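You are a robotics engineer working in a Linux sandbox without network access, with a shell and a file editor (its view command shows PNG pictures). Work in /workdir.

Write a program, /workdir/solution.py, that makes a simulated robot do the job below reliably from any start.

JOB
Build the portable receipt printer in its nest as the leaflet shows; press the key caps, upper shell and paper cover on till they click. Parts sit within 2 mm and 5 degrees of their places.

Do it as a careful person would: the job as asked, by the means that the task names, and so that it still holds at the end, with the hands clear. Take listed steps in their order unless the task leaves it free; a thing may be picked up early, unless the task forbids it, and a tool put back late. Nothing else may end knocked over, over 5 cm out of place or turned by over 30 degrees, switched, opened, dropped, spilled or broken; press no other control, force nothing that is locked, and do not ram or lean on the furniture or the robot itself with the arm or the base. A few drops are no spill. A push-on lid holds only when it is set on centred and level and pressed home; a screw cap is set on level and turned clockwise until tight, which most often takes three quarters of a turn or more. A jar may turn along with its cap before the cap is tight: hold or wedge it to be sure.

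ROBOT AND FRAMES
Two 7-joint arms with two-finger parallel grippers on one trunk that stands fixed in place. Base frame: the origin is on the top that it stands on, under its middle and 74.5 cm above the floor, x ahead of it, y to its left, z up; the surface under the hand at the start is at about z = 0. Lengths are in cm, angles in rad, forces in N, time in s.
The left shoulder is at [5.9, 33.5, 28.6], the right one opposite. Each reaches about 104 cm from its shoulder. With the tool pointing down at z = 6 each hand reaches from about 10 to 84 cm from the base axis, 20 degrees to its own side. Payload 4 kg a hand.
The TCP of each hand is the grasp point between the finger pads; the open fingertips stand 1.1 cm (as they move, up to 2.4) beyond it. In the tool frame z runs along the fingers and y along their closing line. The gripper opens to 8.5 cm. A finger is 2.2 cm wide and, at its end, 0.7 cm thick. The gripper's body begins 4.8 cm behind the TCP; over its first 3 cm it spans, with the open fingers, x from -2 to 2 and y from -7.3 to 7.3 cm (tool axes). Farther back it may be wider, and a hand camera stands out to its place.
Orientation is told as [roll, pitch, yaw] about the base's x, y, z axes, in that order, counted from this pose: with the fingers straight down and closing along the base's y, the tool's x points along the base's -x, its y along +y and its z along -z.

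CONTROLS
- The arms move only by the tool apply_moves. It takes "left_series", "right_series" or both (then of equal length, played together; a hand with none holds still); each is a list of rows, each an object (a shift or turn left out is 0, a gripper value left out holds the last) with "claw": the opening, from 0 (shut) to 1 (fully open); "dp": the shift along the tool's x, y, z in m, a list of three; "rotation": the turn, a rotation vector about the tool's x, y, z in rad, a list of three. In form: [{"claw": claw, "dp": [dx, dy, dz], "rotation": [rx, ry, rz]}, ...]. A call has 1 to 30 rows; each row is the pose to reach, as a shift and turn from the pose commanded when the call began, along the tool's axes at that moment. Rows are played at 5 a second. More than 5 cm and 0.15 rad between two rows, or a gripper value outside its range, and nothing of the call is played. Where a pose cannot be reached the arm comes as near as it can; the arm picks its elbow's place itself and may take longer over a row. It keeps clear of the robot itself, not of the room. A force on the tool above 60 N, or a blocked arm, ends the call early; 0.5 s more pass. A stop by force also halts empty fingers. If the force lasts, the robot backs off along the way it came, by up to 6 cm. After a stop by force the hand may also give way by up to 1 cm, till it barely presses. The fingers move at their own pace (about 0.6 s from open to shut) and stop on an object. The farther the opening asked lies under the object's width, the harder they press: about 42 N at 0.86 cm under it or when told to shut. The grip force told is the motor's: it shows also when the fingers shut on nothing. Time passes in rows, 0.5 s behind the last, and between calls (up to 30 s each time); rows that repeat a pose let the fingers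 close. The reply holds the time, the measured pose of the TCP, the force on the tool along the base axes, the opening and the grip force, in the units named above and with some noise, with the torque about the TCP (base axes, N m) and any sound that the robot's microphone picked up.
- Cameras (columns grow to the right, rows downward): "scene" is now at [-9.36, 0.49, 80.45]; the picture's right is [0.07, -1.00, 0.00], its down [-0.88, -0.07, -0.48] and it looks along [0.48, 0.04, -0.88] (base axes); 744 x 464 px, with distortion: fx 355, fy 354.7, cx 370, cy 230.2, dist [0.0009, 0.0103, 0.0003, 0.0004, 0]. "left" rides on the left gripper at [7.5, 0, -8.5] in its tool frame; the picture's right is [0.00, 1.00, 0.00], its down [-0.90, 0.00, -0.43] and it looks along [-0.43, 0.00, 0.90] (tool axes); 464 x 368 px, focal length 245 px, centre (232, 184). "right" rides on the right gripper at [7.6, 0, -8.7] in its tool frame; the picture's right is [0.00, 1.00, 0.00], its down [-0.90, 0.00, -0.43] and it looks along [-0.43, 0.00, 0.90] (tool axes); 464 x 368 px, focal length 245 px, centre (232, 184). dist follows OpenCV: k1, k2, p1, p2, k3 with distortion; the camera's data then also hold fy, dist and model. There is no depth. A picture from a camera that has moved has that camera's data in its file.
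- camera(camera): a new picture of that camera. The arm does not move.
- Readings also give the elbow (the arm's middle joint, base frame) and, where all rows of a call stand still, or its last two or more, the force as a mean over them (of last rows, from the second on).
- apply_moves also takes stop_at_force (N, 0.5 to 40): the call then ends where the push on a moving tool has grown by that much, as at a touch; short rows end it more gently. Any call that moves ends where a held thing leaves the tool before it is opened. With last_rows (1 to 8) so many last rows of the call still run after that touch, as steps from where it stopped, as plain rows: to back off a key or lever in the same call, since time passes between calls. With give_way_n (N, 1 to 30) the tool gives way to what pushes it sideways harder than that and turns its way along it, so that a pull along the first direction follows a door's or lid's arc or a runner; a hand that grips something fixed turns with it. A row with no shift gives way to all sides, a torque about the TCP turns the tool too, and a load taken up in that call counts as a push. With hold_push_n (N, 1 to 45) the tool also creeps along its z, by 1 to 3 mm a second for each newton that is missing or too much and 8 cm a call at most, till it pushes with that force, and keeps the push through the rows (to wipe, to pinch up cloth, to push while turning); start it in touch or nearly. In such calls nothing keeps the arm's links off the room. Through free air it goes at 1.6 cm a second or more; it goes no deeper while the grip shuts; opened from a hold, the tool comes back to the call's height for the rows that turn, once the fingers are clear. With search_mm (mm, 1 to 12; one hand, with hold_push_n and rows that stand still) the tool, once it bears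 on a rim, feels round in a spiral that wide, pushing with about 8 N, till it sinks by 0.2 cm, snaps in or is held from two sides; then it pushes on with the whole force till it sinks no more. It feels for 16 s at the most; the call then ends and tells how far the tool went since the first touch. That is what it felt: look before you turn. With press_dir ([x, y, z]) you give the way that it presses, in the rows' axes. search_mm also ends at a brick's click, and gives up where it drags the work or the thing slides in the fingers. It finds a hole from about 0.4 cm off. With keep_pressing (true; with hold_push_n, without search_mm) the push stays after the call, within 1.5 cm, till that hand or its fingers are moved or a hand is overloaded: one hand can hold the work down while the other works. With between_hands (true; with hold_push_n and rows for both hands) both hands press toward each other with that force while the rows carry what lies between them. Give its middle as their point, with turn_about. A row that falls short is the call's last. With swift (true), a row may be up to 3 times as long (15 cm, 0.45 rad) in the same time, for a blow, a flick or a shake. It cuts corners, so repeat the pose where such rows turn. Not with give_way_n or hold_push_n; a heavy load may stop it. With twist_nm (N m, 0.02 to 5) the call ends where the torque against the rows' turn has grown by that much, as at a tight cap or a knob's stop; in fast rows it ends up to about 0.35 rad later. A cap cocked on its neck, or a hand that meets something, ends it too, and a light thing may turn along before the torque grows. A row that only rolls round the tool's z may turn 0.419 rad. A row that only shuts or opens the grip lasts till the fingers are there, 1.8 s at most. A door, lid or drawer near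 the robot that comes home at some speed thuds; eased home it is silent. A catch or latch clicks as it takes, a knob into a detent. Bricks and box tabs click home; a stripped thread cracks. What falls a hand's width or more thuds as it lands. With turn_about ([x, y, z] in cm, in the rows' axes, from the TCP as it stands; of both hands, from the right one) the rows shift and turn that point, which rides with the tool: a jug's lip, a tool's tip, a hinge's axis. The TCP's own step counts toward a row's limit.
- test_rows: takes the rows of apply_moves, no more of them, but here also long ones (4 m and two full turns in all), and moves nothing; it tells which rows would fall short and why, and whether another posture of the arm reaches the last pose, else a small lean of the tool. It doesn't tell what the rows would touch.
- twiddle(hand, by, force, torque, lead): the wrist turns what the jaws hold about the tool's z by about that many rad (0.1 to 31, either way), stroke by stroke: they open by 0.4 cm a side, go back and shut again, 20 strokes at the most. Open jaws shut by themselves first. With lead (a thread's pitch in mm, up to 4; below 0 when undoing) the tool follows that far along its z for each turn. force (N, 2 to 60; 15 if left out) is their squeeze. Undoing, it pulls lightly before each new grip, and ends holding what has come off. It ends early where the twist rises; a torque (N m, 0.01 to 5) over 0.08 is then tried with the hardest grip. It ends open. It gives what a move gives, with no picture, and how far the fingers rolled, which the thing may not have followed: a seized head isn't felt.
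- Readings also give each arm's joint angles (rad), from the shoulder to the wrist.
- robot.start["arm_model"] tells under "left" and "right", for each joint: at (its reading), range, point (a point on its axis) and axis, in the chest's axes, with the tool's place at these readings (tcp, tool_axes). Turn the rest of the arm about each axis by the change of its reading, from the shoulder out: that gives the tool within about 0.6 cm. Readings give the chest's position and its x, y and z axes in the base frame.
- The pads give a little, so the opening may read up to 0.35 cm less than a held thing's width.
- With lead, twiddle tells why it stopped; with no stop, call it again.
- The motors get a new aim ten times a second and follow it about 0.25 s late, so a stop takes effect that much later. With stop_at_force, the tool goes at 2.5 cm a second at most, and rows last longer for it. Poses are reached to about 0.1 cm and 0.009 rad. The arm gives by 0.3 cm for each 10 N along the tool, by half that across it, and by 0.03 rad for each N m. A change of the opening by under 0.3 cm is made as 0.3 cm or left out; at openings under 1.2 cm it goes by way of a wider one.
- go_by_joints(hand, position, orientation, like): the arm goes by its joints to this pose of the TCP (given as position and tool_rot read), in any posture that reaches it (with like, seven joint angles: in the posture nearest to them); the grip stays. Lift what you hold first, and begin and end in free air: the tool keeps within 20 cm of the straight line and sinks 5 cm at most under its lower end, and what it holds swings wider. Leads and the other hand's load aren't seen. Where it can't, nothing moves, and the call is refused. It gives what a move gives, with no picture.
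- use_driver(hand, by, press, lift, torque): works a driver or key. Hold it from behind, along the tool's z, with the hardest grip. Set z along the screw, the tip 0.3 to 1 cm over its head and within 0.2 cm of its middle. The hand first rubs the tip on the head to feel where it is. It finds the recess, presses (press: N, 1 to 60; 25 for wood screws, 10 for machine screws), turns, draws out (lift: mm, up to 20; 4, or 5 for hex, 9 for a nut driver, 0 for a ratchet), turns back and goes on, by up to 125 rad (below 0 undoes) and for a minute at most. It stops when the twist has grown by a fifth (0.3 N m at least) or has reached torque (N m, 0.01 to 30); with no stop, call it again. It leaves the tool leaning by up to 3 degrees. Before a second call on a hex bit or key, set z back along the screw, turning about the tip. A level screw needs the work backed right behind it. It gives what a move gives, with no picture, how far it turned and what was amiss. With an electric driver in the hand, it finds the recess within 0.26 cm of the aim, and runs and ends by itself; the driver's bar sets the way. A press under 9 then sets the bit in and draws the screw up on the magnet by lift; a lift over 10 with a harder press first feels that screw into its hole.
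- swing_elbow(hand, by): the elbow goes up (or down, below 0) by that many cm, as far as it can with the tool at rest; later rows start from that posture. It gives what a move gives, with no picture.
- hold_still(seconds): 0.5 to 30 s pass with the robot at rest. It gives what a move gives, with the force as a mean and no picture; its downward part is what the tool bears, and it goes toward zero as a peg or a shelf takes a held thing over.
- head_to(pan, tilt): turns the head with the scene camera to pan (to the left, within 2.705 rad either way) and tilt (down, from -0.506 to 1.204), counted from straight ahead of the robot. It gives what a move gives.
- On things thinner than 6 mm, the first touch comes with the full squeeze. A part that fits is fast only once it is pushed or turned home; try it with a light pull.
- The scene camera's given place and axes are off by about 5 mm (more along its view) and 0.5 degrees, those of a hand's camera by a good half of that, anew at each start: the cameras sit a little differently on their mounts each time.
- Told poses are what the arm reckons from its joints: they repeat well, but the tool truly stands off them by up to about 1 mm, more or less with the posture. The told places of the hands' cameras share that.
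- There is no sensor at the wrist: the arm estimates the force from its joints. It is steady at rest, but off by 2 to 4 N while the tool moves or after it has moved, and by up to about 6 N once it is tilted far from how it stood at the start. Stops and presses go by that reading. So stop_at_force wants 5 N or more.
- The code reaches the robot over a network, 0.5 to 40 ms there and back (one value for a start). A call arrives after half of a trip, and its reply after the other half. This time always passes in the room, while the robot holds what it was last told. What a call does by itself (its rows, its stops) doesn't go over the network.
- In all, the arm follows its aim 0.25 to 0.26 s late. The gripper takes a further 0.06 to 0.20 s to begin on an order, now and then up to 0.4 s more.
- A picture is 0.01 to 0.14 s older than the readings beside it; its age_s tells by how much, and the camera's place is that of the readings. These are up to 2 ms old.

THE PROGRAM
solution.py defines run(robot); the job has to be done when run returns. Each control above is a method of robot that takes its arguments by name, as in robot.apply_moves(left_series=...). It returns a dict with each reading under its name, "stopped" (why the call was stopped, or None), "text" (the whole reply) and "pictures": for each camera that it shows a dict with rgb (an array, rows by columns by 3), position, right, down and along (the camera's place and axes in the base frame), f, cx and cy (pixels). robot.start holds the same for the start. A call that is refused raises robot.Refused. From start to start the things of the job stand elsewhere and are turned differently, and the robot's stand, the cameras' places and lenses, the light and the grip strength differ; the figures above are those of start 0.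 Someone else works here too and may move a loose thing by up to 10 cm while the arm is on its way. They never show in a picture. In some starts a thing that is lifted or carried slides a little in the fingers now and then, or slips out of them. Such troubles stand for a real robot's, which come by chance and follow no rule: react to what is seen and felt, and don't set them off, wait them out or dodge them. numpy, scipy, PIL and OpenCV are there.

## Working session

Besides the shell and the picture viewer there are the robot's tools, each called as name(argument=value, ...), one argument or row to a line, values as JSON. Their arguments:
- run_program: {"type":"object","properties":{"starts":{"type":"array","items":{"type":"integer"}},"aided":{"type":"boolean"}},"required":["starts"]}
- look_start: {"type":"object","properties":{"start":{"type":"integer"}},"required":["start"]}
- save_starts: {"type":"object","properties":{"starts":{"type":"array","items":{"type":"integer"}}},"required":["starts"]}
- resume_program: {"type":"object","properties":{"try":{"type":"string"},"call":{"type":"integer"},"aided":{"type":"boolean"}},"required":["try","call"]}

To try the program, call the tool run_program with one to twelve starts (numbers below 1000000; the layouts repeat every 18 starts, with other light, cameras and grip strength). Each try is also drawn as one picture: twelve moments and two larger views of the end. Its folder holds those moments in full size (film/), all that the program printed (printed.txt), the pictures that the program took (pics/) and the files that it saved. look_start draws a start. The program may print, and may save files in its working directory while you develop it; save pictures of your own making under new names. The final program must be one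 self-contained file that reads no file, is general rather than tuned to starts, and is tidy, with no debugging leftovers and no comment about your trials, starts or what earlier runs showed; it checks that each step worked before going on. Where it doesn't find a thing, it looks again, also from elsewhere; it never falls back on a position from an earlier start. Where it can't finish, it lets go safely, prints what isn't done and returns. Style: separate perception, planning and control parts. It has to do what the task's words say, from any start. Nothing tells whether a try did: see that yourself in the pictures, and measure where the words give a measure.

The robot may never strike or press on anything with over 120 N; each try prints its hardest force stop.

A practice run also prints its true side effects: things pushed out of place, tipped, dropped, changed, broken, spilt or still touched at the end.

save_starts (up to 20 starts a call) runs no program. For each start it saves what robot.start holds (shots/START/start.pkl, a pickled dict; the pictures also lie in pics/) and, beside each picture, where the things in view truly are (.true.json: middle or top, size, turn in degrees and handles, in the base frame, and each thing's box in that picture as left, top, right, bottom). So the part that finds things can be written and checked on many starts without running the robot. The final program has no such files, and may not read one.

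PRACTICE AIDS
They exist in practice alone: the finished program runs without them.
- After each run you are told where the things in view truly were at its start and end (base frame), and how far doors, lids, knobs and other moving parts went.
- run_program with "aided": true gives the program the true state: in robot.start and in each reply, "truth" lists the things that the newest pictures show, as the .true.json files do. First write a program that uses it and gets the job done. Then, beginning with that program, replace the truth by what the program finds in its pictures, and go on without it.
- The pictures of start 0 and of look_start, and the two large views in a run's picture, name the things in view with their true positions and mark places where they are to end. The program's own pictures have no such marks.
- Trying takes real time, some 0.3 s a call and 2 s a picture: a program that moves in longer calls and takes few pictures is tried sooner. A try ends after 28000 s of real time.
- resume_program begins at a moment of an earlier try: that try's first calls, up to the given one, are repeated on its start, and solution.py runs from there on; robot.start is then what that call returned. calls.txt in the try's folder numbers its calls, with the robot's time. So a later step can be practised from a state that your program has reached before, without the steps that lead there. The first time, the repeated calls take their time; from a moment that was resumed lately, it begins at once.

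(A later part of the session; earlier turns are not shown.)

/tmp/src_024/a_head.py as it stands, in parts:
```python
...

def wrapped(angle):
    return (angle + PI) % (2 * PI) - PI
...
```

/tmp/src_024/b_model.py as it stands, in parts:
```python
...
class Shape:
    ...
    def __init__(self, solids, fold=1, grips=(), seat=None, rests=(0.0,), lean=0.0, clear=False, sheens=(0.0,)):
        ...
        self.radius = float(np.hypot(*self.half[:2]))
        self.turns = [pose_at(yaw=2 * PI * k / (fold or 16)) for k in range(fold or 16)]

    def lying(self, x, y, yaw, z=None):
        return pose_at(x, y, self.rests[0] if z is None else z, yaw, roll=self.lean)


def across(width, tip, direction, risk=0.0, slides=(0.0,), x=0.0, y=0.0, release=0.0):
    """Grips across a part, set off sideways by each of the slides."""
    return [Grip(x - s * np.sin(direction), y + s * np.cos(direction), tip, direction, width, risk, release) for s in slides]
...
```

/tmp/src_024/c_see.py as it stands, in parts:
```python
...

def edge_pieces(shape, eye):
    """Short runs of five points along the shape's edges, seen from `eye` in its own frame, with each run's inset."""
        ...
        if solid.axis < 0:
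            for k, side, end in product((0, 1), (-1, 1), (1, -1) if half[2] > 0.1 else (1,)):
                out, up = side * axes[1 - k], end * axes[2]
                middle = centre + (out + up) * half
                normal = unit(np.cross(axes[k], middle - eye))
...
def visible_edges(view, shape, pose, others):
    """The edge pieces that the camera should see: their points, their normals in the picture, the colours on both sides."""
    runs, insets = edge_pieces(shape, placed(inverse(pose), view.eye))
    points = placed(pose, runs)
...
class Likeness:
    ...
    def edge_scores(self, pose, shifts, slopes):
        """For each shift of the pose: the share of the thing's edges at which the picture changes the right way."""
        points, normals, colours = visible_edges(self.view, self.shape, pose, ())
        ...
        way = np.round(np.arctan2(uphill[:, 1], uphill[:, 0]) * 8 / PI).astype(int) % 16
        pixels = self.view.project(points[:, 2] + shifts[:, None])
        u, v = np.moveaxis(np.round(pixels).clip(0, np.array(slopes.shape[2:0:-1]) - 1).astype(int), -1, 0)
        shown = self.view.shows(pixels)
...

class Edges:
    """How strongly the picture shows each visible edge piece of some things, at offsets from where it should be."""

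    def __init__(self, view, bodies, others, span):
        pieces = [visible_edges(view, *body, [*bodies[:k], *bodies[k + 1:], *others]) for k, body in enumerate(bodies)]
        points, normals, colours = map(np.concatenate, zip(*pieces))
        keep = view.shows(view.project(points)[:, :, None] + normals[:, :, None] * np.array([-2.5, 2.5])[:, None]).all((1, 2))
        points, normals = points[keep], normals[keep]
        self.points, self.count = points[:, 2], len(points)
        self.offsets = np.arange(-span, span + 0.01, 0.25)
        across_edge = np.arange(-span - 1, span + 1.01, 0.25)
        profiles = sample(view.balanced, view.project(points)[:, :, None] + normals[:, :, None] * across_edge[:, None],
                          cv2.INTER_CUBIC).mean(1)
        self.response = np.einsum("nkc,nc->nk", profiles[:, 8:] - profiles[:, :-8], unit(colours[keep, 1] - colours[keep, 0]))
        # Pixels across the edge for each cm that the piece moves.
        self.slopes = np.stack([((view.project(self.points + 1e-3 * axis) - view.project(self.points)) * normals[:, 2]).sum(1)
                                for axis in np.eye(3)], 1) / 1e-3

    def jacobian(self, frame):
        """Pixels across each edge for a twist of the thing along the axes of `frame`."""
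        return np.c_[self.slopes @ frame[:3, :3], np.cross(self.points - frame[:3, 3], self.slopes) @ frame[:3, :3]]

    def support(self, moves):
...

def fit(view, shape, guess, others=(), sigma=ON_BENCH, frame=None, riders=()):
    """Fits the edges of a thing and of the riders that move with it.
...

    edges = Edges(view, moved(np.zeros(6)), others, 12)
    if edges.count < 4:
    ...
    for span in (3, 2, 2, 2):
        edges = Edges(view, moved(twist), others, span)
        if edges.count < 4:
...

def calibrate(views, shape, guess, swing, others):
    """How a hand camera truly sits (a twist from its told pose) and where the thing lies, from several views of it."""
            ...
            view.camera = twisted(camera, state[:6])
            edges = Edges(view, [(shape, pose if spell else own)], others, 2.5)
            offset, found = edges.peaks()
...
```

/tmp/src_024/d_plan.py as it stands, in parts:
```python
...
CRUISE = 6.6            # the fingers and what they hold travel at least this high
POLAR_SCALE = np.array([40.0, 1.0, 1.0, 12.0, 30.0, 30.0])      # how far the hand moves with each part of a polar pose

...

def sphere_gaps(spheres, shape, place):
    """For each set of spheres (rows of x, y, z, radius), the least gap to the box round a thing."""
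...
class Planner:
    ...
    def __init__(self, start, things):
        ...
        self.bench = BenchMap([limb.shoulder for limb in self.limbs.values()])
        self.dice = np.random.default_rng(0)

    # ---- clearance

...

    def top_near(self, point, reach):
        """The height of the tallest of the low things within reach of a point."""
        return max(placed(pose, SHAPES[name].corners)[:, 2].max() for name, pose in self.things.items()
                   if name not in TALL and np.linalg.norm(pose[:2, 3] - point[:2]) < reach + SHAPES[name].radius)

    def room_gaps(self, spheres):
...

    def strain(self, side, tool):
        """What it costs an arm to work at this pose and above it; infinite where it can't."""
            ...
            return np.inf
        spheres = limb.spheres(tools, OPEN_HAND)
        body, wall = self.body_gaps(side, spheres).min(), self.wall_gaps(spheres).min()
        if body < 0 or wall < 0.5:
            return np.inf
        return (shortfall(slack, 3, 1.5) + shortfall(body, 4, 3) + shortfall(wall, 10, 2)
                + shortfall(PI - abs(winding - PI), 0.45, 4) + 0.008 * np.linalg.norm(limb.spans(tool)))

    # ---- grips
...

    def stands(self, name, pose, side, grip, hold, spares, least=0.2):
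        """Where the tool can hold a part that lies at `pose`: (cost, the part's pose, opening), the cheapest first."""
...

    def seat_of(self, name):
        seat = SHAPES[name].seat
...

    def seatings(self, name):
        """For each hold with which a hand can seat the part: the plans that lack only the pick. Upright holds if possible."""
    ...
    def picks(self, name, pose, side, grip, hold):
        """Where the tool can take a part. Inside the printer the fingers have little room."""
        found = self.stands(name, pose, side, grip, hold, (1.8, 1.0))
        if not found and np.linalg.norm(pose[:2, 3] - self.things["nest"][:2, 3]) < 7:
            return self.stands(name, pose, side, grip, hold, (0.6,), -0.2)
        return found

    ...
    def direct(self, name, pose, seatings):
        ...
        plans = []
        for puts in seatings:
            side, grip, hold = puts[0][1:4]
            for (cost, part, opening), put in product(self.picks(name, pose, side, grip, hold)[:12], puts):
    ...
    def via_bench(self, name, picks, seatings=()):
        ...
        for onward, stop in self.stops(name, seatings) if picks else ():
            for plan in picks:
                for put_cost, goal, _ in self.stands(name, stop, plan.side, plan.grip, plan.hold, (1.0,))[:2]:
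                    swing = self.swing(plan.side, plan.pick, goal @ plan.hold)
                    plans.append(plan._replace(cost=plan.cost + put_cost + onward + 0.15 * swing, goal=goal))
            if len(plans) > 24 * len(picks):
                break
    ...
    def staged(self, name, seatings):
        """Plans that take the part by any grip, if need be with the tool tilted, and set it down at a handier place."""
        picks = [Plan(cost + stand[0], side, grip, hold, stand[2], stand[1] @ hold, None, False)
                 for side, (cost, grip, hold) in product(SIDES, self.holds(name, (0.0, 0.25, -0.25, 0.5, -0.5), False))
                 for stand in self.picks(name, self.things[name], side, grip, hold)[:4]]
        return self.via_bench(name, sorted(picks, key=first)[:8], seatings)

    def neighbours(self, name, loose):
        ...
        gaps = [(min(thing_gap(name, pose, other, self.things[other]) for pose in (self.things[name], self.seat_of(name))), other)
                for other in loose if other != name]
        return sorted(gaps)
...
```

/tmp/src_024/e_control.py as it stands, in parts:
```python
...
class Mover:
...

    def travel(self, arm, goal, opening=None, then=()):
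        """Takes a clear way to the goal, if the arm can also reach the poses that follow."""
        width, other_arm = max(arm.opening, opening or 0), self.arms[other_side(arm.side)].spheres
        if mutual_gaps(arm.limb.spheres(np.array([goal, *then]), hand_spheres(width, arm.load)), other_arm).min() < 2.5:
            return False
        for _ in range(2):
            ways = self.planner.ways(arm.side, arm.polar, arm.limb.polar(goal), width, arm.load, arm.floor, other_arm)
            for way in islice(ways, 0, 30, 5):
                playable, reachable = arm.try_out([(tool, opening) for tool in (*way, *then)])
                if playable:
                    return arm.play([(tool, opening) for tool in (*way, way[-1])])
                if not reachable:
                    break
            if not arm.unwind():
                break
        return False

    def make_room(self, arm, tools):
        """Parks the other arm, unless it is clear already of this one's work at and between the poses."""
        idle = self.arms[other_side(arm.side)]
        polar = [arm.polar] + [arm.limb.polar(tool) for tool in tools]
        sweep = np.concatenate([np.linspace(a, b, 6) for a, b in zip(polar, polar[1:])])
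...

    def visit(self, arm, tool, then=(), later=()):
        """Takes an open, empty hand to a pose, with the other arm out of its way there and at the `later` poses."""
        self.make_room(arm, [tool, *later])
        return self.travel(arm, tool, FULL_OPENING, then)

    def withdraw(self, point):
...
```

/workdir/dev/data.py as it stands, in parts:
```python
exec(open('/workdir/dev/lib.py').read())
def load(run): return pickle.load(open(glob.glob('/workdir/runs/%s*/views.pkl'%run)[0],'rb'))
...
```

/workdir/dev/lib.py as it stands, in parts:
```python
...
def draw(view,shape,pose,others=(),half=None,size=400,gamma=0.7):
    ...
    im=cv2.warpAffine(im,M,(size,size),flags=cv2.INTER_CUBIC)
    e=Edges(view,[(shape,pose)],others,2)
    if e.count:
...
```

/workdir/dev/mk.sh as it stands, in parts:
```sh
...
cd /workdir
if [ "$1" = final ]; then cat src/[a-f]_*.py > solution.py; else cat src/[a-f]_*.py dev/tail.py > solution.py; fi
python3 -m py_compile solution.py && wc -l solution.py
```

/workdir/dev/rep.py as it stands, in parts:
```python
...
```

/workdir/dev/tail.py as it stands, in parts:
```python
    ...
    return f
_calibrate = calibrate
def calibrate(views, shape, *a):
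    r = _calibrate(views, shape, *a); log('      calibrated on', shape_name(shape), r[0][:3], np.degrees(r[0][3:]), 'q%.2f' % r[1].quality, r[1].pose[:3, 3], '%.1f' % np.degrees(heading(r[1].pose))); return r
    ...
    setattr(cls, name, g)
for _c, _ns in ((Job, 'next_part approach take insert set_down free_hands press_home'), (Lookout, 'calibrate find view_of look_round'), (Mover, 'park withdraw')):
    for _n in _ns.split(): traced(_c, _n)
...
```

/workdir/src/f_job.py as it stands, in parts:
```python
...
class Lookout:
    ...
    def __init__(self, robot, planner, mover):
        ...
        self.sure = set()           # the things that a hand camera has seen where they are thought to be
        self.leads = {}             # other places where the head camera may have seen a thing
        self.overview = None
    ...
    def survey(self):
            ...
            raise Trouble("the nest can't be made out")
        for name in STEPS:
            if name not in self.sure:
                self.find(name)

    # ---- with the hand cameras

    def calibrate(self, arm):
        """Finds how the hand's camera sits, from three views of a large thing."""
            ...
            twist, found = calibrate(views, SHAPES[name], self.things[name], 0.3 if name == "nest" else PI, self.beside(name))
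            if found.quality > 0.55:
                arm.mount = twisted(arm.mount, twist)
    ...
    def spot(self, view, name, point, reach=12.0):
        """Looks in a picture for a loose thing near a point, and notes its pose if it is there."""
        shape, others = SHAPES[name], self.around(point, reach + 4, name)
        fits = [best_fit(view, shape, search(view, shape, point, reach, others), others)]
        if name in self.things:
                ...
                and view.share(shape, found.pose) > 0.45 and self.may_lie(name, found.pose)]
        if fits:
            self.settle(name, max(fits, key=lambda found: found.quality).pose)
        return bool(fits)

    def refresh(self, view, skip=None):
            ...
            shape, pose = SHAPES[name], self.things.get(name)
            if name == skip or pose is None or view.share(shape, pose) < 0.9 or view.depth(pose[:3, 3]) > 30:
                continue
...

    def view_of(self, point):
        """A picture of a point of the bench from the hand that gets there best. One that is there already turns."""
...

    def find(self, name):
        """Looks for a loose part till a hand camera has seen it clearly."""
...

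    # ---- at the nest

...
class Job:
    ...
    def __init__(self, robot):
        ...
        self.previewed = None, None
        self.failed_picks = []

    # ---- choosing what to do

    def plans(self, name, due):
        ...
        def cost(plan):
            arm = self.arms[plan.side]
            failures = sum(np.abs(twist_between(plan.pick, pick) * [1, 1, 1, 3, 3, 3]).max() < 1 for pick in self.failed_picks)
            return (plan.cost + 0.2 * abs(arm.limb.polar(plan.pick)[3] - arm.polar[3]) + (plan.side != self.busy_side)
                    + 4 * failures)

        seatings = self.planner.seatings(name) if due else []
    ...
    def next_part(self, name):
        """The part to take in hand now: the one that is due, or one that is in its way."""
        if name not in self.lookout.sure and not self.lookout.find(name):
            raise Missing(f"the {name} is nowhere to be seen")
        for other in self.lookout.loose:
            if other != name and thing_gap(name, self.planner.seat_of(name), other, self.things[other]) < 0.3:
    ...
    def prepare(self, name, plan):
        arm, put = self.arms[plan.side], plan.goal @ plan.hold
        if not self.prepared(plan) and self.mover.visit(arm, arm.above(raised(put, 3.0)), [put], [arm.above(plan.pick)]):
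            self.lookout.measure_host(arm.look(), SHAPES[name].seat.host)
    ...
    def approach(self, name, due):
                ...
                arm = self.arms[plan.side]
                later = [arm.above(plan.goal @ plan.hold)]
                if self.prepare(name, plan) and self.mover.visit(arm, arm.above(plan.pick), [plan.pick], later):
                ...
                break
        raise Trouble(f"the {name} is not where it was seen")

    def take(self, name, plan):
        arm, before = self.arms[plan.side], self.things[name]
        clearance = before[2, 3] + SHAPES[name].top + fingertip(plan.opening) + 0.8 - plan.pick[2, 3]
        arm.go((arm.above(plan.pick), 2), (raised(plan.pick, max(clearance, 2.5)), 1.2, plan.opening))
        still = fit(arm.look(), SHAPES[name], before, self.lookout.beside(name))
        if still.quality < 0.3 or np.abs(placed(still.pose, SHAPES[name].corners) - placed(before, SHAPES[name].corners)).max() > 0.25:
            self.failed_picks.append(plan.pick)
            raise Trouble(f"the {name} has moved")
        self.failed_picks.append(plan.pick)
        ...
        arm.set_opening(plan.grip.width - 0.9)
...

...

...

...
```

```bash
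cd /workdir && python3 - <<'E'
exec(open('dev/rep.py').read())
# ---------------- model
m=Ed('b_model.py')
m('''        self.turns = [pose_at(yaw=2 * PI * k / (fold or 16)) for k in range(fold or 16)]
''','''        self.turns = [pose_at(yaw=2 * PI * k / (fold or 16)) for k in range(fold or 16)]
        # The sides that it may come to lie on after a fall; only small things topple.
        count = 1 if self.radius > 2.5 else (2, 5, 3)[fold]
        self.lies = [pose_at(roll=roll) for roll in (0, PI / 2, PI, -PI / 2)][:count] + [pose_at(pitch=-PI / 2)][:count // 5]
''')
m('''        return pose_at(x, y, self.rests[0] if z is None else z, yaw, roll=self.lean)
''','''        return pose_at(x, y, self.rests[0] if z is None else z, yaw, roll=self.lean)

    def bottom(self, pose):
        return placed(pose, self.corners)[:, 2].min()
''')
# ---------------- perception
c=Ed('c_see.py')
c('def edge_pieces(shape, eye):','def edge_pieces(shape, eye, toppled):')
c('''            for k, side, end in product((0, 1), (-1, 1), (1, -1) if half[2] > 0.1 else (1,)):
                out, up = side * axes[1 - k], end * axes[2]
''','''            for k, side, end in product(range(2 + toppled), (-1, 1), (1, -1) if half[2] > 0.1 else (1,)):
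                out, up = np.delete(axes, k, 0) * [[side], [end]]
''')
c('edge_pieces(shape, placed(inverse(pose), view.eye))','edge_pieces(shape, placed(inverse(pose), view.eye), is_toppled(pose) and not shape.lean)')
c('''        pixels = self.view.project(points[:, 2] + shifts[:, None])
''','''        moved = points[:, 2] + shifts[:, None, :3]
        if shifts.shape[1] > 3:
            moved += np.cross(shifts[:, None, 3:], points[:, 2] - placed(pose, self.shape.middle))
        pixels = self.view.project(moved)
''')
c('''"""For each shift of the pose: the share of the thing's edges at which the picture changes the right way."""''',
  '''"""For each shift of the pose, which may include a small turn: the share of the thing's edges that the picture has."""''')
c.between('class Edges:','    def jacobian(self','''class Edges:
    """How strongly the pictures show each visible edge piece of some things, at offsets from where it should be."""

    def __init__(self, views, bodies, others, span):
        self.offsets = np.arange(-span, span + 0.01, 0.25)
        self.points, self.response, self.slopes = map(np.concatenate, zip(*(self.measure(view, bodies, others) for view in views)))
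        self.count = len(self.points)

    def measure(self, view, bodies, others):
        """The pieces' middles, their strength at each offset, and the pixels across them for each cm that they move."""
        pieces = [visible_edges(view, *body, [*bodies[:k], *bodies[k + 1:], *others]) for k, body in enumerate(bodies)]
        points, normals, colours = map(np.concatenate, zip(*pieces))
        keep = view.shows(view.project(points)[:, :, None] + normals[:, :, None] * np.array([-2.5, 2.5])[:, None]).all((1, 2))
        points, normals, middles = points[keep], normals[keep], points[keep, 2]
        across_edge = np.arange(self.offsets[0] - 1, self.offsets[-1] + 1.01, 0.25)
        profiles = sample(view.balanced, view.project(points)[:, :, None] + normals[:, :, None] * across_edge[:, None],
                          cv2.INTER_CUBIC).mean(1)
        response = np.einsum("nkc,nc->nk", profiles[:, 8:] - profiles[:, :-8], unit(colours[keep, 1] - colours[keep, 0]))
        slopes = [((view.project(middles + 1e-3 * axis) - view.project(middles)) * normals[:, 2]).sum(1) for axis in np.eye(3)]
        return middles, response, np.stack(slopes, 1) / 1e-3

''')
c('def fit(view, shape, guess, others=(), sigma=ON_BENCH, frame=None, riders=()):','def fit(view, shape, guess, others=(), sigma=ON_BENCH, frame=None, riders=(), more_views=()):')
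c('edges = Edges(view, moved(np.zeros(6)), others, 12)','edges = Edges([view, *more_views], moved(np.zeros(6)), others, 12)')
c('edges = Edges(view, moved(twist), others, span)','edges = Edges([view, *more_views], moved(twist), others, span)')
c('edges = Edges(view, [(shape, pose if spell else own)], others, 2.5)','edges = Edges([view], [(shape, pose if spell else own)], others, 2.5)')
c('''def calibrate(views, shape, guess, swing, others):''','''ASKEW = np.array([0.12, 0.12, 0.12, 0.03, 0.03, 0.03])


def any_pose(views, shape, point, reach, top, others):
    """Fits a thing near a point that may lie on any side, aslant, and on other things that are up to `top` high."""
    compares = [Likeness(view, shape, pose_at(*point[:2], top / 2)) for view in views]
    step, dice = max(0.25, shape.radius / 9), np.random.default_rng(0)

    def edge_scores(pose, shifts, slack):
        return np.mean([c.edge_scores(pose, shifts, c.view.slopes(int(slack / c.pixel + 0.5))) for c in compares], axis=0)

    def colour_scores(pose, shifts=np.zeros((1, 3))):
        return np.mean([c.colour_scores(pose, shifts) for c in compares], axis=0)

    offsets = np.arange(-reach, reach + step, step)
    shifts, rough = np.array(list(product(offsets, offsets, np.arange(0, top + step, 1.5 * step)))), []
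    for lie, yaw in product(shape.lies, np.arange(0, 2 * PI, PI / 12)):
        if is_toppled(lie) or yaw < (2 * PI / shape.fold if shape.fold else 0.1):
            pose = pose_at(*point[:2], -shape.bottom(lie), yaw) @ shifted(lie, -placed(lie, shape.middle) * [1, 1, 0])
            scores = edge_scores(pose, shifts, 0.7 * step)
            best = np.argsort(-scores)[:40]
            scores = scores[best] * np.sqrt(0.1 + colour_scores(pose, shifts[best]))
            rough.append((scores.max(), shifted(pose, shifts[best[scores.argmax()]])))
    fits = []
    for _, pose in sorted(rough, key=first, reverse=True)[:8]:
        for scale in (1.0, 0.5, 0.25):
            twists = dice.normal(size=(1500, 6)) * scale * np.array([*[step] * 3, *[0.05 + 0.4 / shape.radius] * 2, 0.12])
            twist = twists[np.argsort(-edge_scores(pose, twists, 0.5 * scale * step))[:15]].mean(0)
            frame = pose_at(*placed(pose, shape.middle))
            pose = twisted(frame, twist) @ inverse(frame) @ pose
        found = fit(views[0], shape, pose, others, ASKEW, pose @ pose_at(*shape.middle), more_views=views[1:])
        trust = min(1.0, 0.7 + colour_scores(found.pose)[0]) * (0.9 if is_toppled(found.pose) else 1.0)
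        fits.append(found._replace(quality=found.quality * trust))
    return max(fits, key=lambda found: found.quality)


def calibrate(views, shape, guess, swing, others):''')
Ed('a_head.py')('''def wrapped(angle):''','''def is_toppled(pose):
    return bool(pose[2, 2] < 0.75)


def wrapped(angle):''')
# ---------------- planning
d=Ed('d_plan.py')
d('''def sphere_gaps(spheres, shape, place):''','''def ground_gap(tool, opening):
    """How high the fingertips are above the bench, or the rest of the hand above a margin."""
    centres, halves = hand_boxes(opening)
    return (placed(tool, centres)[:, 2] - halves @ np.abs(tool[2, :3]) - 0.8 * (centres[:, 2] < -5)).min()


def attitude(hold):
    """How a part that is held this way can be set down: as nearly upright as the hand's camera and body allow."""
    lean = np.clip(np.arctan2(hold[2, 0], -hold[2, 2]), *LEANS)
    up = hold[:3, :3] @ [np.sin(lean), 0, -np.cos(lean)]
    return twisted(np.eye(4), np.r_[0, 0, 0, unit(np.cross(up, [0, 0, 1])) * np.arccos(np.clip(up[2], -1, 1))])


def sphere_gaps(spheres, shape, place):''')
d('''POLAR_SCALE =''','''LEANS = (-0.52, 0.8)     # how far the hand can lean at the bench, with its camera down and up
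POLAR_SCALE =''')
d('''        self.dice = np.random.default_rng(0)
''','''        self.dice = np.random.default_rng(0)
        self.failures = []      # poses of the tool at which something did not work
''')
d('def strain(self, side, tool):','def strain(self, side, tool, opening=FULL_OPENING):')
d('''        spheres = limb.spheres(tools, OPEN_HAND)
        body, wall''','''        spheres = limb.spheres(tools, hand_spheres(opening))
        body, wall''')
d('''        return (shortfall(slack, 3, 1.5) + shortfall(body, 4, 3) + shortfall(wall, 10, 2)
                + shortfall(PI - abs(winding - PI), 0.45, 4) + 0.008 * np.linalg.norm(limb.spans(tool)))
''','''        failures = sum(np.abs((tool - failure) * [3, 3, 3, 1]).max() < 0.7 for failure in self.failures)
        return (shortfall(slack, 3, 1.5) + shortfall(body, 4, 3) + shortfall(wall, 10, 2) + 4 * failures
                + shortfall(PI - abs(winding - PI), 0.45, 4) + 0.008 * np.linalg.norm(limb.spans(tool)))

    def widest(self, side, tool, opening):
        """The full opening, which leaves the camera the best view, if there is room for it at a pose; else the given one."""
        spheres = self.limbs[side].spheres(tool, OPEN_HAND)
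        return FULL_OPENING if min(self.body_gaps(side, spheres), self.room_gaps(spheres)) > 2 else opening
''')
d.between('    def stands(self','    def seat_of(self','''    def righting_holds(self, name):
        """Holds for a toppled part. The best lean one way, so that the part stands up when the hand leans the other."""
        shape, pose = SHAPES[name], self.things[name]
        middle = placed(pose, shape.middle)
        lines = pose[:3, :3].T if shape.fold else np.array([[0, 0, 1], unit(np.cross(pose[:3, 2], [0, 0, 1])), pose[:3, 2]])
        for (line, half), flip, lean, depth in product(zip(lines, shape.half), (0, PI), (0.0, *LEANS), (0.45, 0.0)):
            if abs(line[2]) < 0.6 and (depth or not lean):
                yaw = np.arctan2(line[1], line[0]) - PI / 2 + flip
                corner = pose_at(*middle[:2], max(middle[2] - depth, 0.12), yaw, lean) @ FINGERS_DOWN
                hold = inverse(pose) @ corner @ pose_at(1.1 * np.sign(lean), 0, -fingertip(2 * half))
                yield 5 * np.arccos(attitude(hold)[2, 2]) - 3 * depth, Grip(0, 0, 0, 0, 2 * half, NO_ROOM, 0), hold

    def stands(self, name, pose, side, grip, hold, spares, least=0.2, widest=FULL_OPENING):
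        """Where the tool can hold a part that lies at `pose`: (cost, the part's pose, opening), the cheapest first."""
        found = []
        for turn in SHAPES[name].turns:
            tool = pose @ turn @ hold
            strain = self.strain(side, tool, widest) if ground_gap(tool, grip.width) > 0.04 else np.inf
            if not np.isfinite(strain):
                continue
            shut_gap = self.bench_gap(hand_boxes(grip.width), tool, name) + 0.2
            for spare in spares if shut_gap > least else ():
                opening = min(grip.width + spare, FULL_OPENING)
                gap = min(shut_gap, self.bench_gap(hand_boxes(opening), tool, name))
                if gap > least:
                    found.append((strain + shortfall(gap, 0.9, 2.5) + 0.6 * (spares[0] - spare), pose @ turn, opening))
        return sorted(found, key=first)

''')
d('''        found = self.stands(name, pose, side, grip, hold, (1.8, 1.0))
        if not found and np.linalg.norm(pose[:2, 3] - self.things["nest"][:2, 3]) < 7:
            return self.stands(name, pose, side, grip, hold, (0.6,), -0.2)
''','''        widest = min(grip.width + 1.8, FULL_OPENING)
        found = self.stands(name, pose, side, grip, hold, (1.8, 1.0), 0.2, widest)
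        if not found and np.linalg.norm(pose[:2, 3] - self.things["nest"][:2, 3]) < 9:
            return self.stands(name, pose, side, grip, hold, (0.6,), -0.2, widest)
''')
d('''            for plan in picks:
                for put_cost, goal, _ in self.stands(name, stop, plan.side, plan.grip, plan.hold, (1.0,))[:2]:
''','''            for plan in picks:
                pose = stop @ attitude(plan.hold)
                pose = raised(pose, max(-SHAPES[name].bottom(pose), 0.1 - ground_gap(pose @ plan.hold, plan.grip.width)))
                for put_cost, goal, _ in self.stands(name, pose, plan.side, plan.grip, plan.hold, (1.0,))[:2]:
''')
d('''        picks = [Plan(cost + stand[0], side, grip, hold, stand[2], stand[1] @ hold, None, False)
                 for side, (cost, grip, hold) in product(SIDES, self.holds(name, (0.0, 0.25, -0.25, 0.5, -0.5), False))
                 for stand in self.picks(name, self.things[name], side, grip, hold)[:4]]
''','''        pose = self.things[name]
        holds = self.righting_holds(name) if is_toppled(pose) else self.holds(name, (0.0, 0.25, -0.25, 0.5, -0.5), False)
        picks = [Plan(cost + stand[0], side, grip, hold, stand[2], stand[1] @ hold, None, False)
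                 for side, (cost, grip, hold) in product(SIDES, holds) for stand in self.picks(name, pose, side, grip, hold)[:4]]
''')
d('''        for puts in seatings:
            side, grip, hold = puts[0][1:4]''','''        for puts in () if is_toppled(pose) else seatings:
            side, grip, hold = puts[0][1:4]''')
d('''    def seatings(self, name):''','''    def seat_near(self, name):
        """The pose in its seat that a part is at, but for what pictures can't tell apart; None if it is elsewhere."""
        for turn in SHAPES[name].turns:
            shift, angle = offset(SHAPES[name], self.seat_of(name) @ turn, self.things[name])
            if shift < 0.3 and angle < 0.08:
                return self.seat_of(name) @ turn

    def seatings(self, name):''')
# ---------------- control
e=Ed('e_control.py')
e.between('    def travel(self','    def make_room(self','''    def travel(self, arm, goal, opening=None, then=()):
        """Takes a clear way to the goal and the opening, if the arm can also go on through the steps that follow."""
        narrow = opening and min(arm.opening, opening)
        width, other_arm = narrow or arm.opening, self.arms[other_side(arm.side)].spheres
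        tools = np.array([goal, *(tool for tool, _ in then)])
        if mutual_gaps(arm.limb.spheres(tools, hand_spheres(opening or width, arm.load)), other_arm).min() < 2.5:
            return False
        for _ in range(2):
            ways = self.planner.ways(arm.side, arm.polar, arm.limb.polar(goal), width, arm.load, arm.floor, other_arm)
            for way in islice(ways, 0, 30, 5):
                steps = [(tool, narrow) for tool in way] + [(way[-1], opening)]
                playable, reachable = arm.try_out([*steps, *then])
                if playable:
                    return arm.play(steps)
                if not reachable:
                    break
            if not arm.unwind():
                break
        return False

''')
e('''    def visit(self, arm, tool, then=(), later=()):
        """Takes an open, empty hand to a pose, with the other arm out of its way there and at the `later` poses."""
        self.make_room(arm, [tool, *later])
        return self.travel(arm, tool, FULL_OPENING, then)
''','''    def visit(self, arm, tool, opening=FULL_OPENING, then=(), later=()):
        """Takes an empty hand to a pose, with the other arm out of its way there and at the `later` poses."""
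        self.make_room(arm, [tool, *later])
        return self.travel(arm, tool, opening, then)
''')
# ---------------- job
j=Ed('f_job.py')
j('''        self.leads = {} ''','''        self.fallen = set()         # the parts that may not be standing level
        self.leads = {} ''')
j('''        for name in STEPS:
            if name not in self.sure:
                self.find(name)
''','''        for name in sorted(STEPS, key=lambda name: name not in self.things):
            if name not in self.sure:
                self.find(name)
''')
j.between('    def calibrate(self','            if found.quality > 0.55:','''    def views_round(self, arm, point, height, dearest):
        """Pictures of a point from three sides, if the hand can take them all at a cost below the given one."""
        windings = (1.4, PI, 2 * PI - 1.4)[::1 if arm.polar[3] < PI else -1]
        choices = [self.planner.viewpoints(arm.side, point, height + rise, winding) for winding, rise in zip(windings, (0, 7.5, 0))]
        if not all(tools and tools[0][0] < dearest for tools in choices):
            return []
        return [arm.look() for tools in choices if any(self.mover.visit(arm, tool) for _, tool in tools[:3])]

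    def calibrate(self, arm):
        """Finds how the hand's camera sits, from three views of a large thing."""
        for name in (name for name in LANDMARKS if name in self.things):
            views = self.views_round(arm, self.things[name][:3, 3], 9.5, 4)
            if len(views) < 3:
                continue
            twist, found = calibrate(views, SHAPES[name], self.things[name], 0.3 if name == "nest" else PI, self.beside(name))
''')
j('''        """Looks in a picture for a loose thing near a point, and notes its pose if it is there."""
        shape, others = SHAPES[name], self.around(point, reach + 4, name)
''','''        """Looks in a picture for a loose thing near a point, and notes its pose. Tells how well it fits, else 0."""
        shape, others = SHAPES[name], self.around(point, reach + 4, name, *set(STEPS) - self.sure)
''')
j('''        if fits:
            self.settle(name, max(fits, key=lambda found: found.quality).pose)
        return bool(fits)
''','''        best = max(fits, key=lambda found: found.quality, default=Fit(None, 0.0, 0))
        if fits:
            self.settle(name, best.pose)
        return best.quality
''')
j('''            if name == skip or pose is None or view.share''','''            if name in (skip, *self.fallen) or pose is None or view.share''')
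j.between('    def find(self','    # ---- at the nest','''    def lose(self, name):
        """Notes that a part has fallen or been knocked, near where it was."""
        self.sure.discard(name)
        self.fallen.add(name)

    def examine(self, name, point, reach):
        """Finds from three sides how a part lies that may have toppled, or come to rest on other things."""
        shape, views = SHAPES[name], []
        top = self.planner.top_near(point, reach + shape.radius, name)
        arms = sorted(self.mover.arms.values(), key=lambda arm: np.linalg.norm(arm.tool[:2, 3] - point[:2]))
        for dearest, arm in product((4, np.inf), arms):
            views += self.views_round(arm, point, max(top + 6, 9.5), dearest) if len(views) < 2 else []
        found = len(views) > 1 and any_pose(views, shape, point, reach, top, self.around(point, reach + 4, name))
        if not found or found.quality < GOOD_FIT:
            return False
        level = levelled(found.pose, min(shape.rests, key=lambda rest: abs(rest - found.pose[2, 3])))
        if np.abs(placed(level, shape.corners) - placed(found.pose, shape.corners))[:, 2].max() < 0.3:
            self.fallen.discard(name)
        self.things[name] = found.pose if name in self.fallen else level
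        self.sure.add(name)
        return True

    def retrieve(self, view, name, point, quality, dropped_here):
        """Makes sure of a fallen part, which the picture shows standing level with the given quality."""
        shape = SHAPES[name]
        if quality and (quality > 0.65 and len(shape.lies) == 1 or not self.examine(name, self.things[name][:3, 3], 1.0)):
            self.fallen.discard(name)
        if quality or dropped_here and self.examine(name, point, 2.5 + 0.2 * shape.radius):
            return True
        finds = search(view, shape, point, 14.0, self.around(point, 18, name))
        return bool(finds) and finds[0][0] > 0.25 and self.examine(name, finds[0][1][:3, 3], 1.5)

    def find(self, name):
        """Looks for a loose part till a hand camera has seen it clearly."""
        self.sure.discard(name)
        for count, point in enumerate(self.haunts(name)):
            view = self.view_of(point)
            if view:
                found = self.spot(view, name, point, 14.0)
                self.refresh(view, name)
                if self.retrieve(view, name, point, found, count == 0) if name in self.fallen else found:
                    return True
        return False

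''')
d('''    def top_near(self, point, reach):
        """The height of the tallest of the low things within reach of a point."""
        return max(placed(pose, SHAPES[name].corners)[:, 2].max() for name, pose in self.things.items()
                   if name not in TALL and np.linalg.norm(pose[:2, 3] - point[:2]) < reach + SHAPES[name].radius)
''','''    def top_near(self, point, reach, skip=None):
        """The height of the tallest of the low things within reach of a point."""
        return max((placed(pose, SHAPES[name].corners)[:, 2].max() for name, pose in self.things.items()
                    if name not in (skip, *TALL) and sphere_gaps(np.array([[*point[:2], 1, reach]]), SHAPES[name], levelled(pose, 0)) < 0),
                   default=0.0)
''')
j('''        self.failed_picks = []

''','''
''')
j('''            failures = sum(np.abs(twist_between(plan.pick, pick) * [1, 1, 1, 3, 3, 3]).max() < 1 for pick in self.failed_picks)
            return (plan.cost + 0.2 * abs(arm.limb.polar(plan.pick)[3] - arm.polar[3]) + (plan.side != self.busy_side)
                    + 4 * failures)
''','''            return plan.cost + 0.2 * abs(arm.limb.polar(plan.pick)[3] - arm.polar[3]) + (plan.side != self.busy_side)
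''')
j('''        if name not in self.lookout.sure and not self.lookout.find(name):
            raise Missing(f"the {name} is nowhere to be seen")
        for other''','''        for other''')
j("self.mover.visit(arm, arm.above(raised(put, 3.0)), [put], [arm.above(plan.pick)]):","self.mover.visit(arm, arm.above(raised(put, 3.0)), later=[arm.above(plan.pick)]):")
j.between('                later = [arm.above(plan.goal @ plan.hold)]','        raise Trouble(f"the {name} is not where it was seen")','''                hover, later = arm.above(plan.pick), [arm.above(plan.goal @ plan.hold)]
                opening = self.planner.widest(plan.side, hover, plan.opening)
                if self.prepare(name, plan) and self.mover.visit(arm, hover, opening, [(plan.pick, plan.opening)], later):
                    break
                self.planner.failures.append(plan.pick)
            else:
                raise Trouble(f"no hand can get at the {name}")
            self.busy_side = arm.side
            if name in self.lookout.fallen:
                return plan
            view = arm.look()
            seen_from = arm if self.lookout.spot(view, name, self.things[name][:3, 3]) else None
            self.lookout.refresh(view, name)
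            if not seen_from and not self.lookout.find(name):
                break
''')
j.between('    def take(self','    def carry(self','''    def take(self, name, plan):
        arm, top = self.arms[plan.side], placed(self.things[name], SHAPES[name].corners)[:, 2].max()
        clearance = top + 0.8 - ground_gap(plan.pick, plan.opening)
        arm.go((arm.above(plan.pick), 2), (raised(plan.pick, max(clearance, 2.5)), 1.2, plan.opening))
        self.planner.failures.append(plan.pick)
        if name not in self.lookout.fallen and self.lookout.has_moved(arm.look(), name):
            raise Trouble(f"the {name} has moved")
        if not arm.go((plan.pick, 0.5), stop_at_force=8):
            self.lookout.lose(name)
            raise Trouble(f"the fingers met something beside the {name}")
        arm.set_opening(plan.grip.width - 0.9)
        if not -0.45 < arm.opening - plan.grip.width < 0.25:
            arm.set_opening(plan.opening)
            self.lookout.lose(name)
            raise Trouble(f"the fingers did not close on the {name} as they should")
        self.planner.failures.pop()
        self.lookout.fallen.discard(name)
        off = twist_between(plan.pick, arm.tool) * [1, 0, 1, 0, 1, 0]
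        arm.load = Load(name, inverse(twisted(plan.hold, off)), plan.grip)
        del self.things[name]
        arm.rise()
        self.check_load(arm)

    def check_load(self, arm):
        if arm.opening < arm.load.grip.width - 0.55 or "left the" in (arm.readings["stopped"] or ""):
            name = arm.load.name
            self.things[name], arm.load = levelled(arm.tool @ arm.load.pose, 0.0), None
            self.lookout.lose(name)
            raise Trouble(f"the {name} slipped out of the fingers")

''')
j('''    def view_of(self, point):''','''    def has_moved(self, view, name):
        shape, pose = SHAPES[name], self.things[name]
        found = fit(view, shape, pose, self.beside(name))
        return found.quality < 0.3 or np.abs(placed(found.pose, shape.corners) - placed(pose, shape.corners)).max() > 0.25

    def view_of(self, point):''')
j("then=[arm.above(put), put])","then=[(arm.above(put), None), (put, None)])")
j('''                    self.things[name] = plan.goal
                    return
''','''                    self.things[name] = levelled(plan.goal, 0.0)
                    if plan.goal[2, 2] < 0.995 or plan.goal[2, 3] > 0.3:
                        self.lookout.lose(name)
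                    return
''')
j('''        if seat.press and arm.clicks == clicks and not self.press_home(arm, name):
            raise''','''        if seat.press and arm.clicks == clicks and not self.press_home(arm, name):
            self.lookout.lose(name)
            raise''')
j('''            self.lookout.sure.discard(name)
            raise Trouble(f"the {name} did not stay''','''            self.lookout.lose(name)
            raise Trouble(f"the {name} did not stay''')
j('''        self.failed_picks.clear()
        for _ in range(12):
            try:
''','''        self.planner.failures.clear()
        for _ in range(12):
            try:
                if name not in self.lookout.sure and not self.lookout.find(name):
                    raise Missing(f"the {name} is nowhere to be seen")
                if self.settled(name):
                    return
''')
j('''    def mount(self, name):''','''    def settled(self, name):
        """Counts a part as mounted that needs no press and has come to lie in its seat."""
        seat, home = SHAPES[name].seat, self.planner.seat_near(name)
        if home is not None and not seat.clicks and not seat.press:
            self.things[name] = levelled(self.things[name], home[2, 3])
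            self.lookout.fallen.discard(name)
            self.seated.append(name)
        return name in self.seated

    def mount(self, name):''')
s=open('dev/lib.py').read().replace("Edges(view,[(shape,pose)]","Edges([view],[(shape,pose)]"); open('dev/lib.py','w').write(s)
s=open('dev/tail.py').read()
s=s.replace("'calibrate find view_of look_round'","'calibrate find view_of look_round examine'")
s=s.replace("_calibrate = calibrate\n","""_any = any_pose
def any_pose(views, shape, point, reach, top, others):
    DEPTH[0] += 1; t = time.process_time()
    try: f = _any(views, shape, point, reach, top, others)
    finally: DEPTH[0] -= 1
    n = shape_name(shape); log('      ANY %s q%.2f n%d tilt %.0f z %.2f %.0fs' % (n, f.quality, f.count, np.degrees(np.arccos(np.clip(f.pose[2, 2], -1, 1))), f.pose[2, 3], time.process_time() - t), vs_truth(n, f.pose))
    views[-1].rec['any'] = (n, [[r is v.rec for r in VIEWS].index(True) for v in views], point, reach, top, [(shape_name(s), p) for s, p in others], f.pose, f.quality, JOB.spy.truth.get(n))
    return f
_calibrate = calibrate
""")
open('dev/tail.py','w').write(s)
E
bash dev/mk.sh; grep -n "failed_picks" src/*.py; python3 /tmp/t9.py | head -20; python3 - <<'E'
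exec(open('/workdir/dev/data.py').read())
for lean in (-0.6,-0.52,0.8,0.9):
    t=pose_at(0,0,0,0,lean)@FINGERS_DOWN@pose_at(1.1*np.sign(lean),0,-2.4)
    c,h=hand_boxes(1.3); print(lean,t[2,0],(placed(t,c)[:,2]-h@np.abs(t[2,:3])).round(2), np.arctan2(t[2,0],-t[2,2]))
E
```

```text
2221 solution.py
[('right', np.float64(2.4), 8)]
direct []
[-1.205 30.768 -0.001] [-8.318 24.883 -0.011]
left 3.5+3.8 [0. 0.] [-1.796 29.342  2.64 ] z [ 0.247  0.595 -0.765] x [0.293 0.707 0.644] body [-0.264 -0.279] room [-0.054  2.944]
left 3.5+4.2 [0. 0.] [-1.796 29.342  2.64 ] z [ 0.247  0.595 -0.765] x [0.293 0.707 0.644] body [-0.264 -0.279] room [-0.054  2.944]
left 4.0+4.1 [0.  0.6] [-1.566 29.896  2.64 ] z [ 0.247  0.595 -0.765] x [0.293 0.707 0.644] body [-0.832 -0.848] room [0.151 3.149]
left 4.0+4.6 [0.  0.6] [-1.566 29.896  2.64 ] z [ 0.247  0.595 -0.765] x [0.293 0.707 0.644] body [-0.832 -0.848] room [0.151 3.149]
left 4.0+3.9 [0.  0.6] [-1.205 28.624  2.64 ] z [ 0.     0.644 -0.765] x [ 0.    -0.765 -0.644] body [-1.575 -1.593] room [0.622 3.619]
left 4.0+4.3 [0.  0.6] [-1.205 28.624  2.64 ] z [ 0.     0.644 -0.765] x [ 0.    -0.765 -0.644] body [-1.575 -1.593] room [0.622 3.619]
left 4.5+4.2 [ 0.  -0.6] [-2.025 28.787  2.64 ] z [ 0.247  0.595 -0.765] x [0.293 0.707 0.644] body [0.309 0.296] room [-0.258  2.739]
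left 4.5+4.4 [ 0.  -0.6] [-1.205 28.624  2.64 ] z [ 0.     0.644 -0.765] x [-0.     0.765  0.644] body [-1.575 -1.593] room [0.622 3.619]
left 4.5+4.5 [ 0.  -0.6] [-2.025 28.787  2.64 ] z [ 0.247  0.595 -0.765] x [0.293 0.707 0.644] body [0.309 0.296] room [-0.258  2.739]
left 4.5+4.9 [ 0.  -0.6] [-1.205 28.624  2.64 ] z [ 0.     0.644 -0.765] x [-0.     0.765  0.644] body [-1.575 -1.593] room [0.622 3.619]
right 2.5+2.8 [0. 0.] [-1.645 29.706  2.729] z [ 0.183  0.443 -0.878] x [-0.336 -0.811 -0.479] body [-0.514 -0.529] room [0.38  3.377]
right 2.5+3.3 [0. 0.] [-1.645 29.706  2.729] z [ 0.183  0.443 -0.878] x [-0.336 -0.811 -0.479] body [-0.514 -0.529] room [0.38  3.377]
right 3.0+3.1 [0.  0.6] [-1.874 29.152  2.729] z [ 0.183  0.443 -0.878] x [-0.336 -0.811 -0.479] body [0.058 0.043] room [0.175 3.172]
right 3.0+3.6 [0.  0.6] [-1.874 29.152  2.729] z [ 0.183  0.443 -0.878] x [-0.336 -0.811 -0.479] body [0.058 0.043] room [0.175 3.172]
right 4.0+4.8 [0.  0.6] [-1.205 28.624  2.64 ] z [ 0.     0.644 -0.765] x [ 0.    -0.765 -0.644] body [-1.575 -1.593] room [0.622 3.619]
right 4.0+5.3 [0.  0.6] [-1.205 28.624  2.64 ] z [ 0.     0.644 -0.765] x [ 0.    -0.765 -0.644] body [-1.575 -1.593] room [0.622 3.619]
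right 4.5+3.3 [ 0.  -0.6] [-1.205 28.624  2.64 ] z [ 0.     0.644 -0.765] x [-0.     0.765  0.644] body [-1.575 -1.593] room [0.622 3.619]
-0.6 -0.5646424733950353 [0.   0.46 2.52 5.43 0.   0.46 2.52 5.43 7.22 3.28 8.53] -0.6
-0.52 -0.49688013784373675 [0.   0.48 2.73 5.8  0.   0.48 2.73 5.8  7.86 4.35 9.71] -0.5200000000000001
0.8 0.7173560908995228 [ 0.    0.39  1.94  4.37  0.    0.39  1.94  4.37  4.01 10.76 14.38] 0.7999999999999999
0.9 0.7833269096274834 [ 0.    0.34  1.61  3.77  0.    0.34  1.61  3.77  2.91 10.3  13.54] 0.9
```

```bash
cd /workdir && python3 - <<'E'
exec(open('dev/rep.py').read())
d=Ed('d_plan.py')
d("LEANS = (-0.52, 0.8)     #","LEANS = (-0.7, 0.8)     #")
d("(0.0, 0.25, -0.25, 0.5, -0.5), False)","(0.0, 0.25, -0.25, 0.5, -0.5, *LEANS), False)")
E
cat > dev/p_drop.py <<'E'
_li2 = Job.lower_into
DROPPED = set(); DICE = []
def lower_into(self, arm, put, *a):
    name = arm.load.name; sh = SHAPES[name]
    if not DICE: DICE.append(np.random.default_rng(int(self.spy.start['pictures']['scene']['rgb'].sum()) + CFG.get('SEED', 0)))
    R = DICE[0]; nest = self.things['nest'][:2, 3]
    skip = any(np.linalg.norm(nest - p) < 1 for p in CFG.get('SKIP', ()))
    if not skip and name not in DROPPED and R.random() < CFG.get('P', {}).get(name, CFG.get('P0', 0.35)):
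        DROPPED.add(name); wide = min(8.5, arm.load.grip.width + 1.5)
        if sh.radius < 2.5 and R.random() < CFG.get('BENCH', 0.4):
            log('INJECT topple', name)
            tool = raised(arm.aim, 6.5 - arm.aim[2, 3]) @ pose_at(pitch=R.choice([-0.75, 0.7]))
            arm.go((tool, 2)); arm.play([(tool, wide)] * 2)
        else:
            gate = sh.seat.lead - arm.load.grip.release
            least = arm.floor - CRUISE + self.planner.top_near(put[:3, 3], 14 + sh.radius) + 0.8
            entry = raised(put, max(least - put[2, 3], gate + 0.8)); d = arm.aim[:3, 3] - entry[:3, 3]
            f = R.uniform(0.05, 0.6); log('INJECT drop', name, '%.2f of %.1f' % (f, np.linalg.norm(d[:2])))
            at = shifted(entry, f * d); arm.go((shifted(at, unit(d) * 1.5), 2.5))
            arm.play([(at, wide), (shifted(at, -unit(d) * 1.5), wide), (shifted(at, -unit(d) * 1.5), wide)])
        arm.readings['stopped'] = 'left the'
        self.check_load(arm)
    return _li2(self, arm, put, *a)
Job.lower_into = lower_into
E
cat > dev/cfg.py <<'E'
CAP=1500; PATCH='/workdir/dev/p_drop.py'; SKIP=[(13.2,24),(21.8,1)]; P0=0.4
E
bash dev/mk.sh; cat > /tmp/t10.py <<'E'
exec(open('/workdir/dev/data.py').read())
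R=load('022_start169')
name='jack'; sh=SHAPES[name]
views=[view_of(R[k]) for k in (16,17,19)]
th=R[16]['things']; others=[(SHAPES[n],th[n]) for n in ('nest','lower shell')]
t=time.process_time(); f=any_pose(views,sh,np.array([20,10,0.]),2.7,3.0,others); print(f, placed(f.pose,sh.middle), time.process_time()-t)
ims=[draw(v,sh,f.pose,others,half=2.5,size=330) for v in views]
R=load('023_start167'); sh=SHAPES['lower shell']
views=[view_of(R[k]) for k in (31,32)]; others=[(SHAPES['nest'],R[31]['things']['nest'])]
t=time.process_time(); f=any_pose(views,sh,np.array([14,23,0.]),4,1.7,others); print(f, placed(f.pose,sh.middle), time.process_time()-t)
ims+=[draw(v,sh,f.pose,others,size=330) for v in views]
grid_save(ims,3)
E
python3 /tmp/t10.py
```

```text
2221 solution.py
Fit(pose=array([[ 0.712, -0.011, -0.702, 20.973],
       [ 0.697, -0.105,  0.709, 10.559],
       [-0.082, -0.994, -0.067,  2.128],
       [ 0.   ,  0.   ,  0.   ,  1.   ]]), quality=np.float64(0.3863093439173702), count=50) [20.569 10.967  2.09 ] 7.959229407
Fit(pose=array([[-0.024, -1.   ,  0.004, 13.143],
       [ 0.995, -0.024, -0.099, 24.163],
       [ 0.099,  0.002,  0.995,  1.18 ],
       [ 0.   ,  0.   ,  0.   ,  1.   ]]), quality=np.float64(0.6517227262378397), count=157) [13.148 24.051  2.314] 7.562828302
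```

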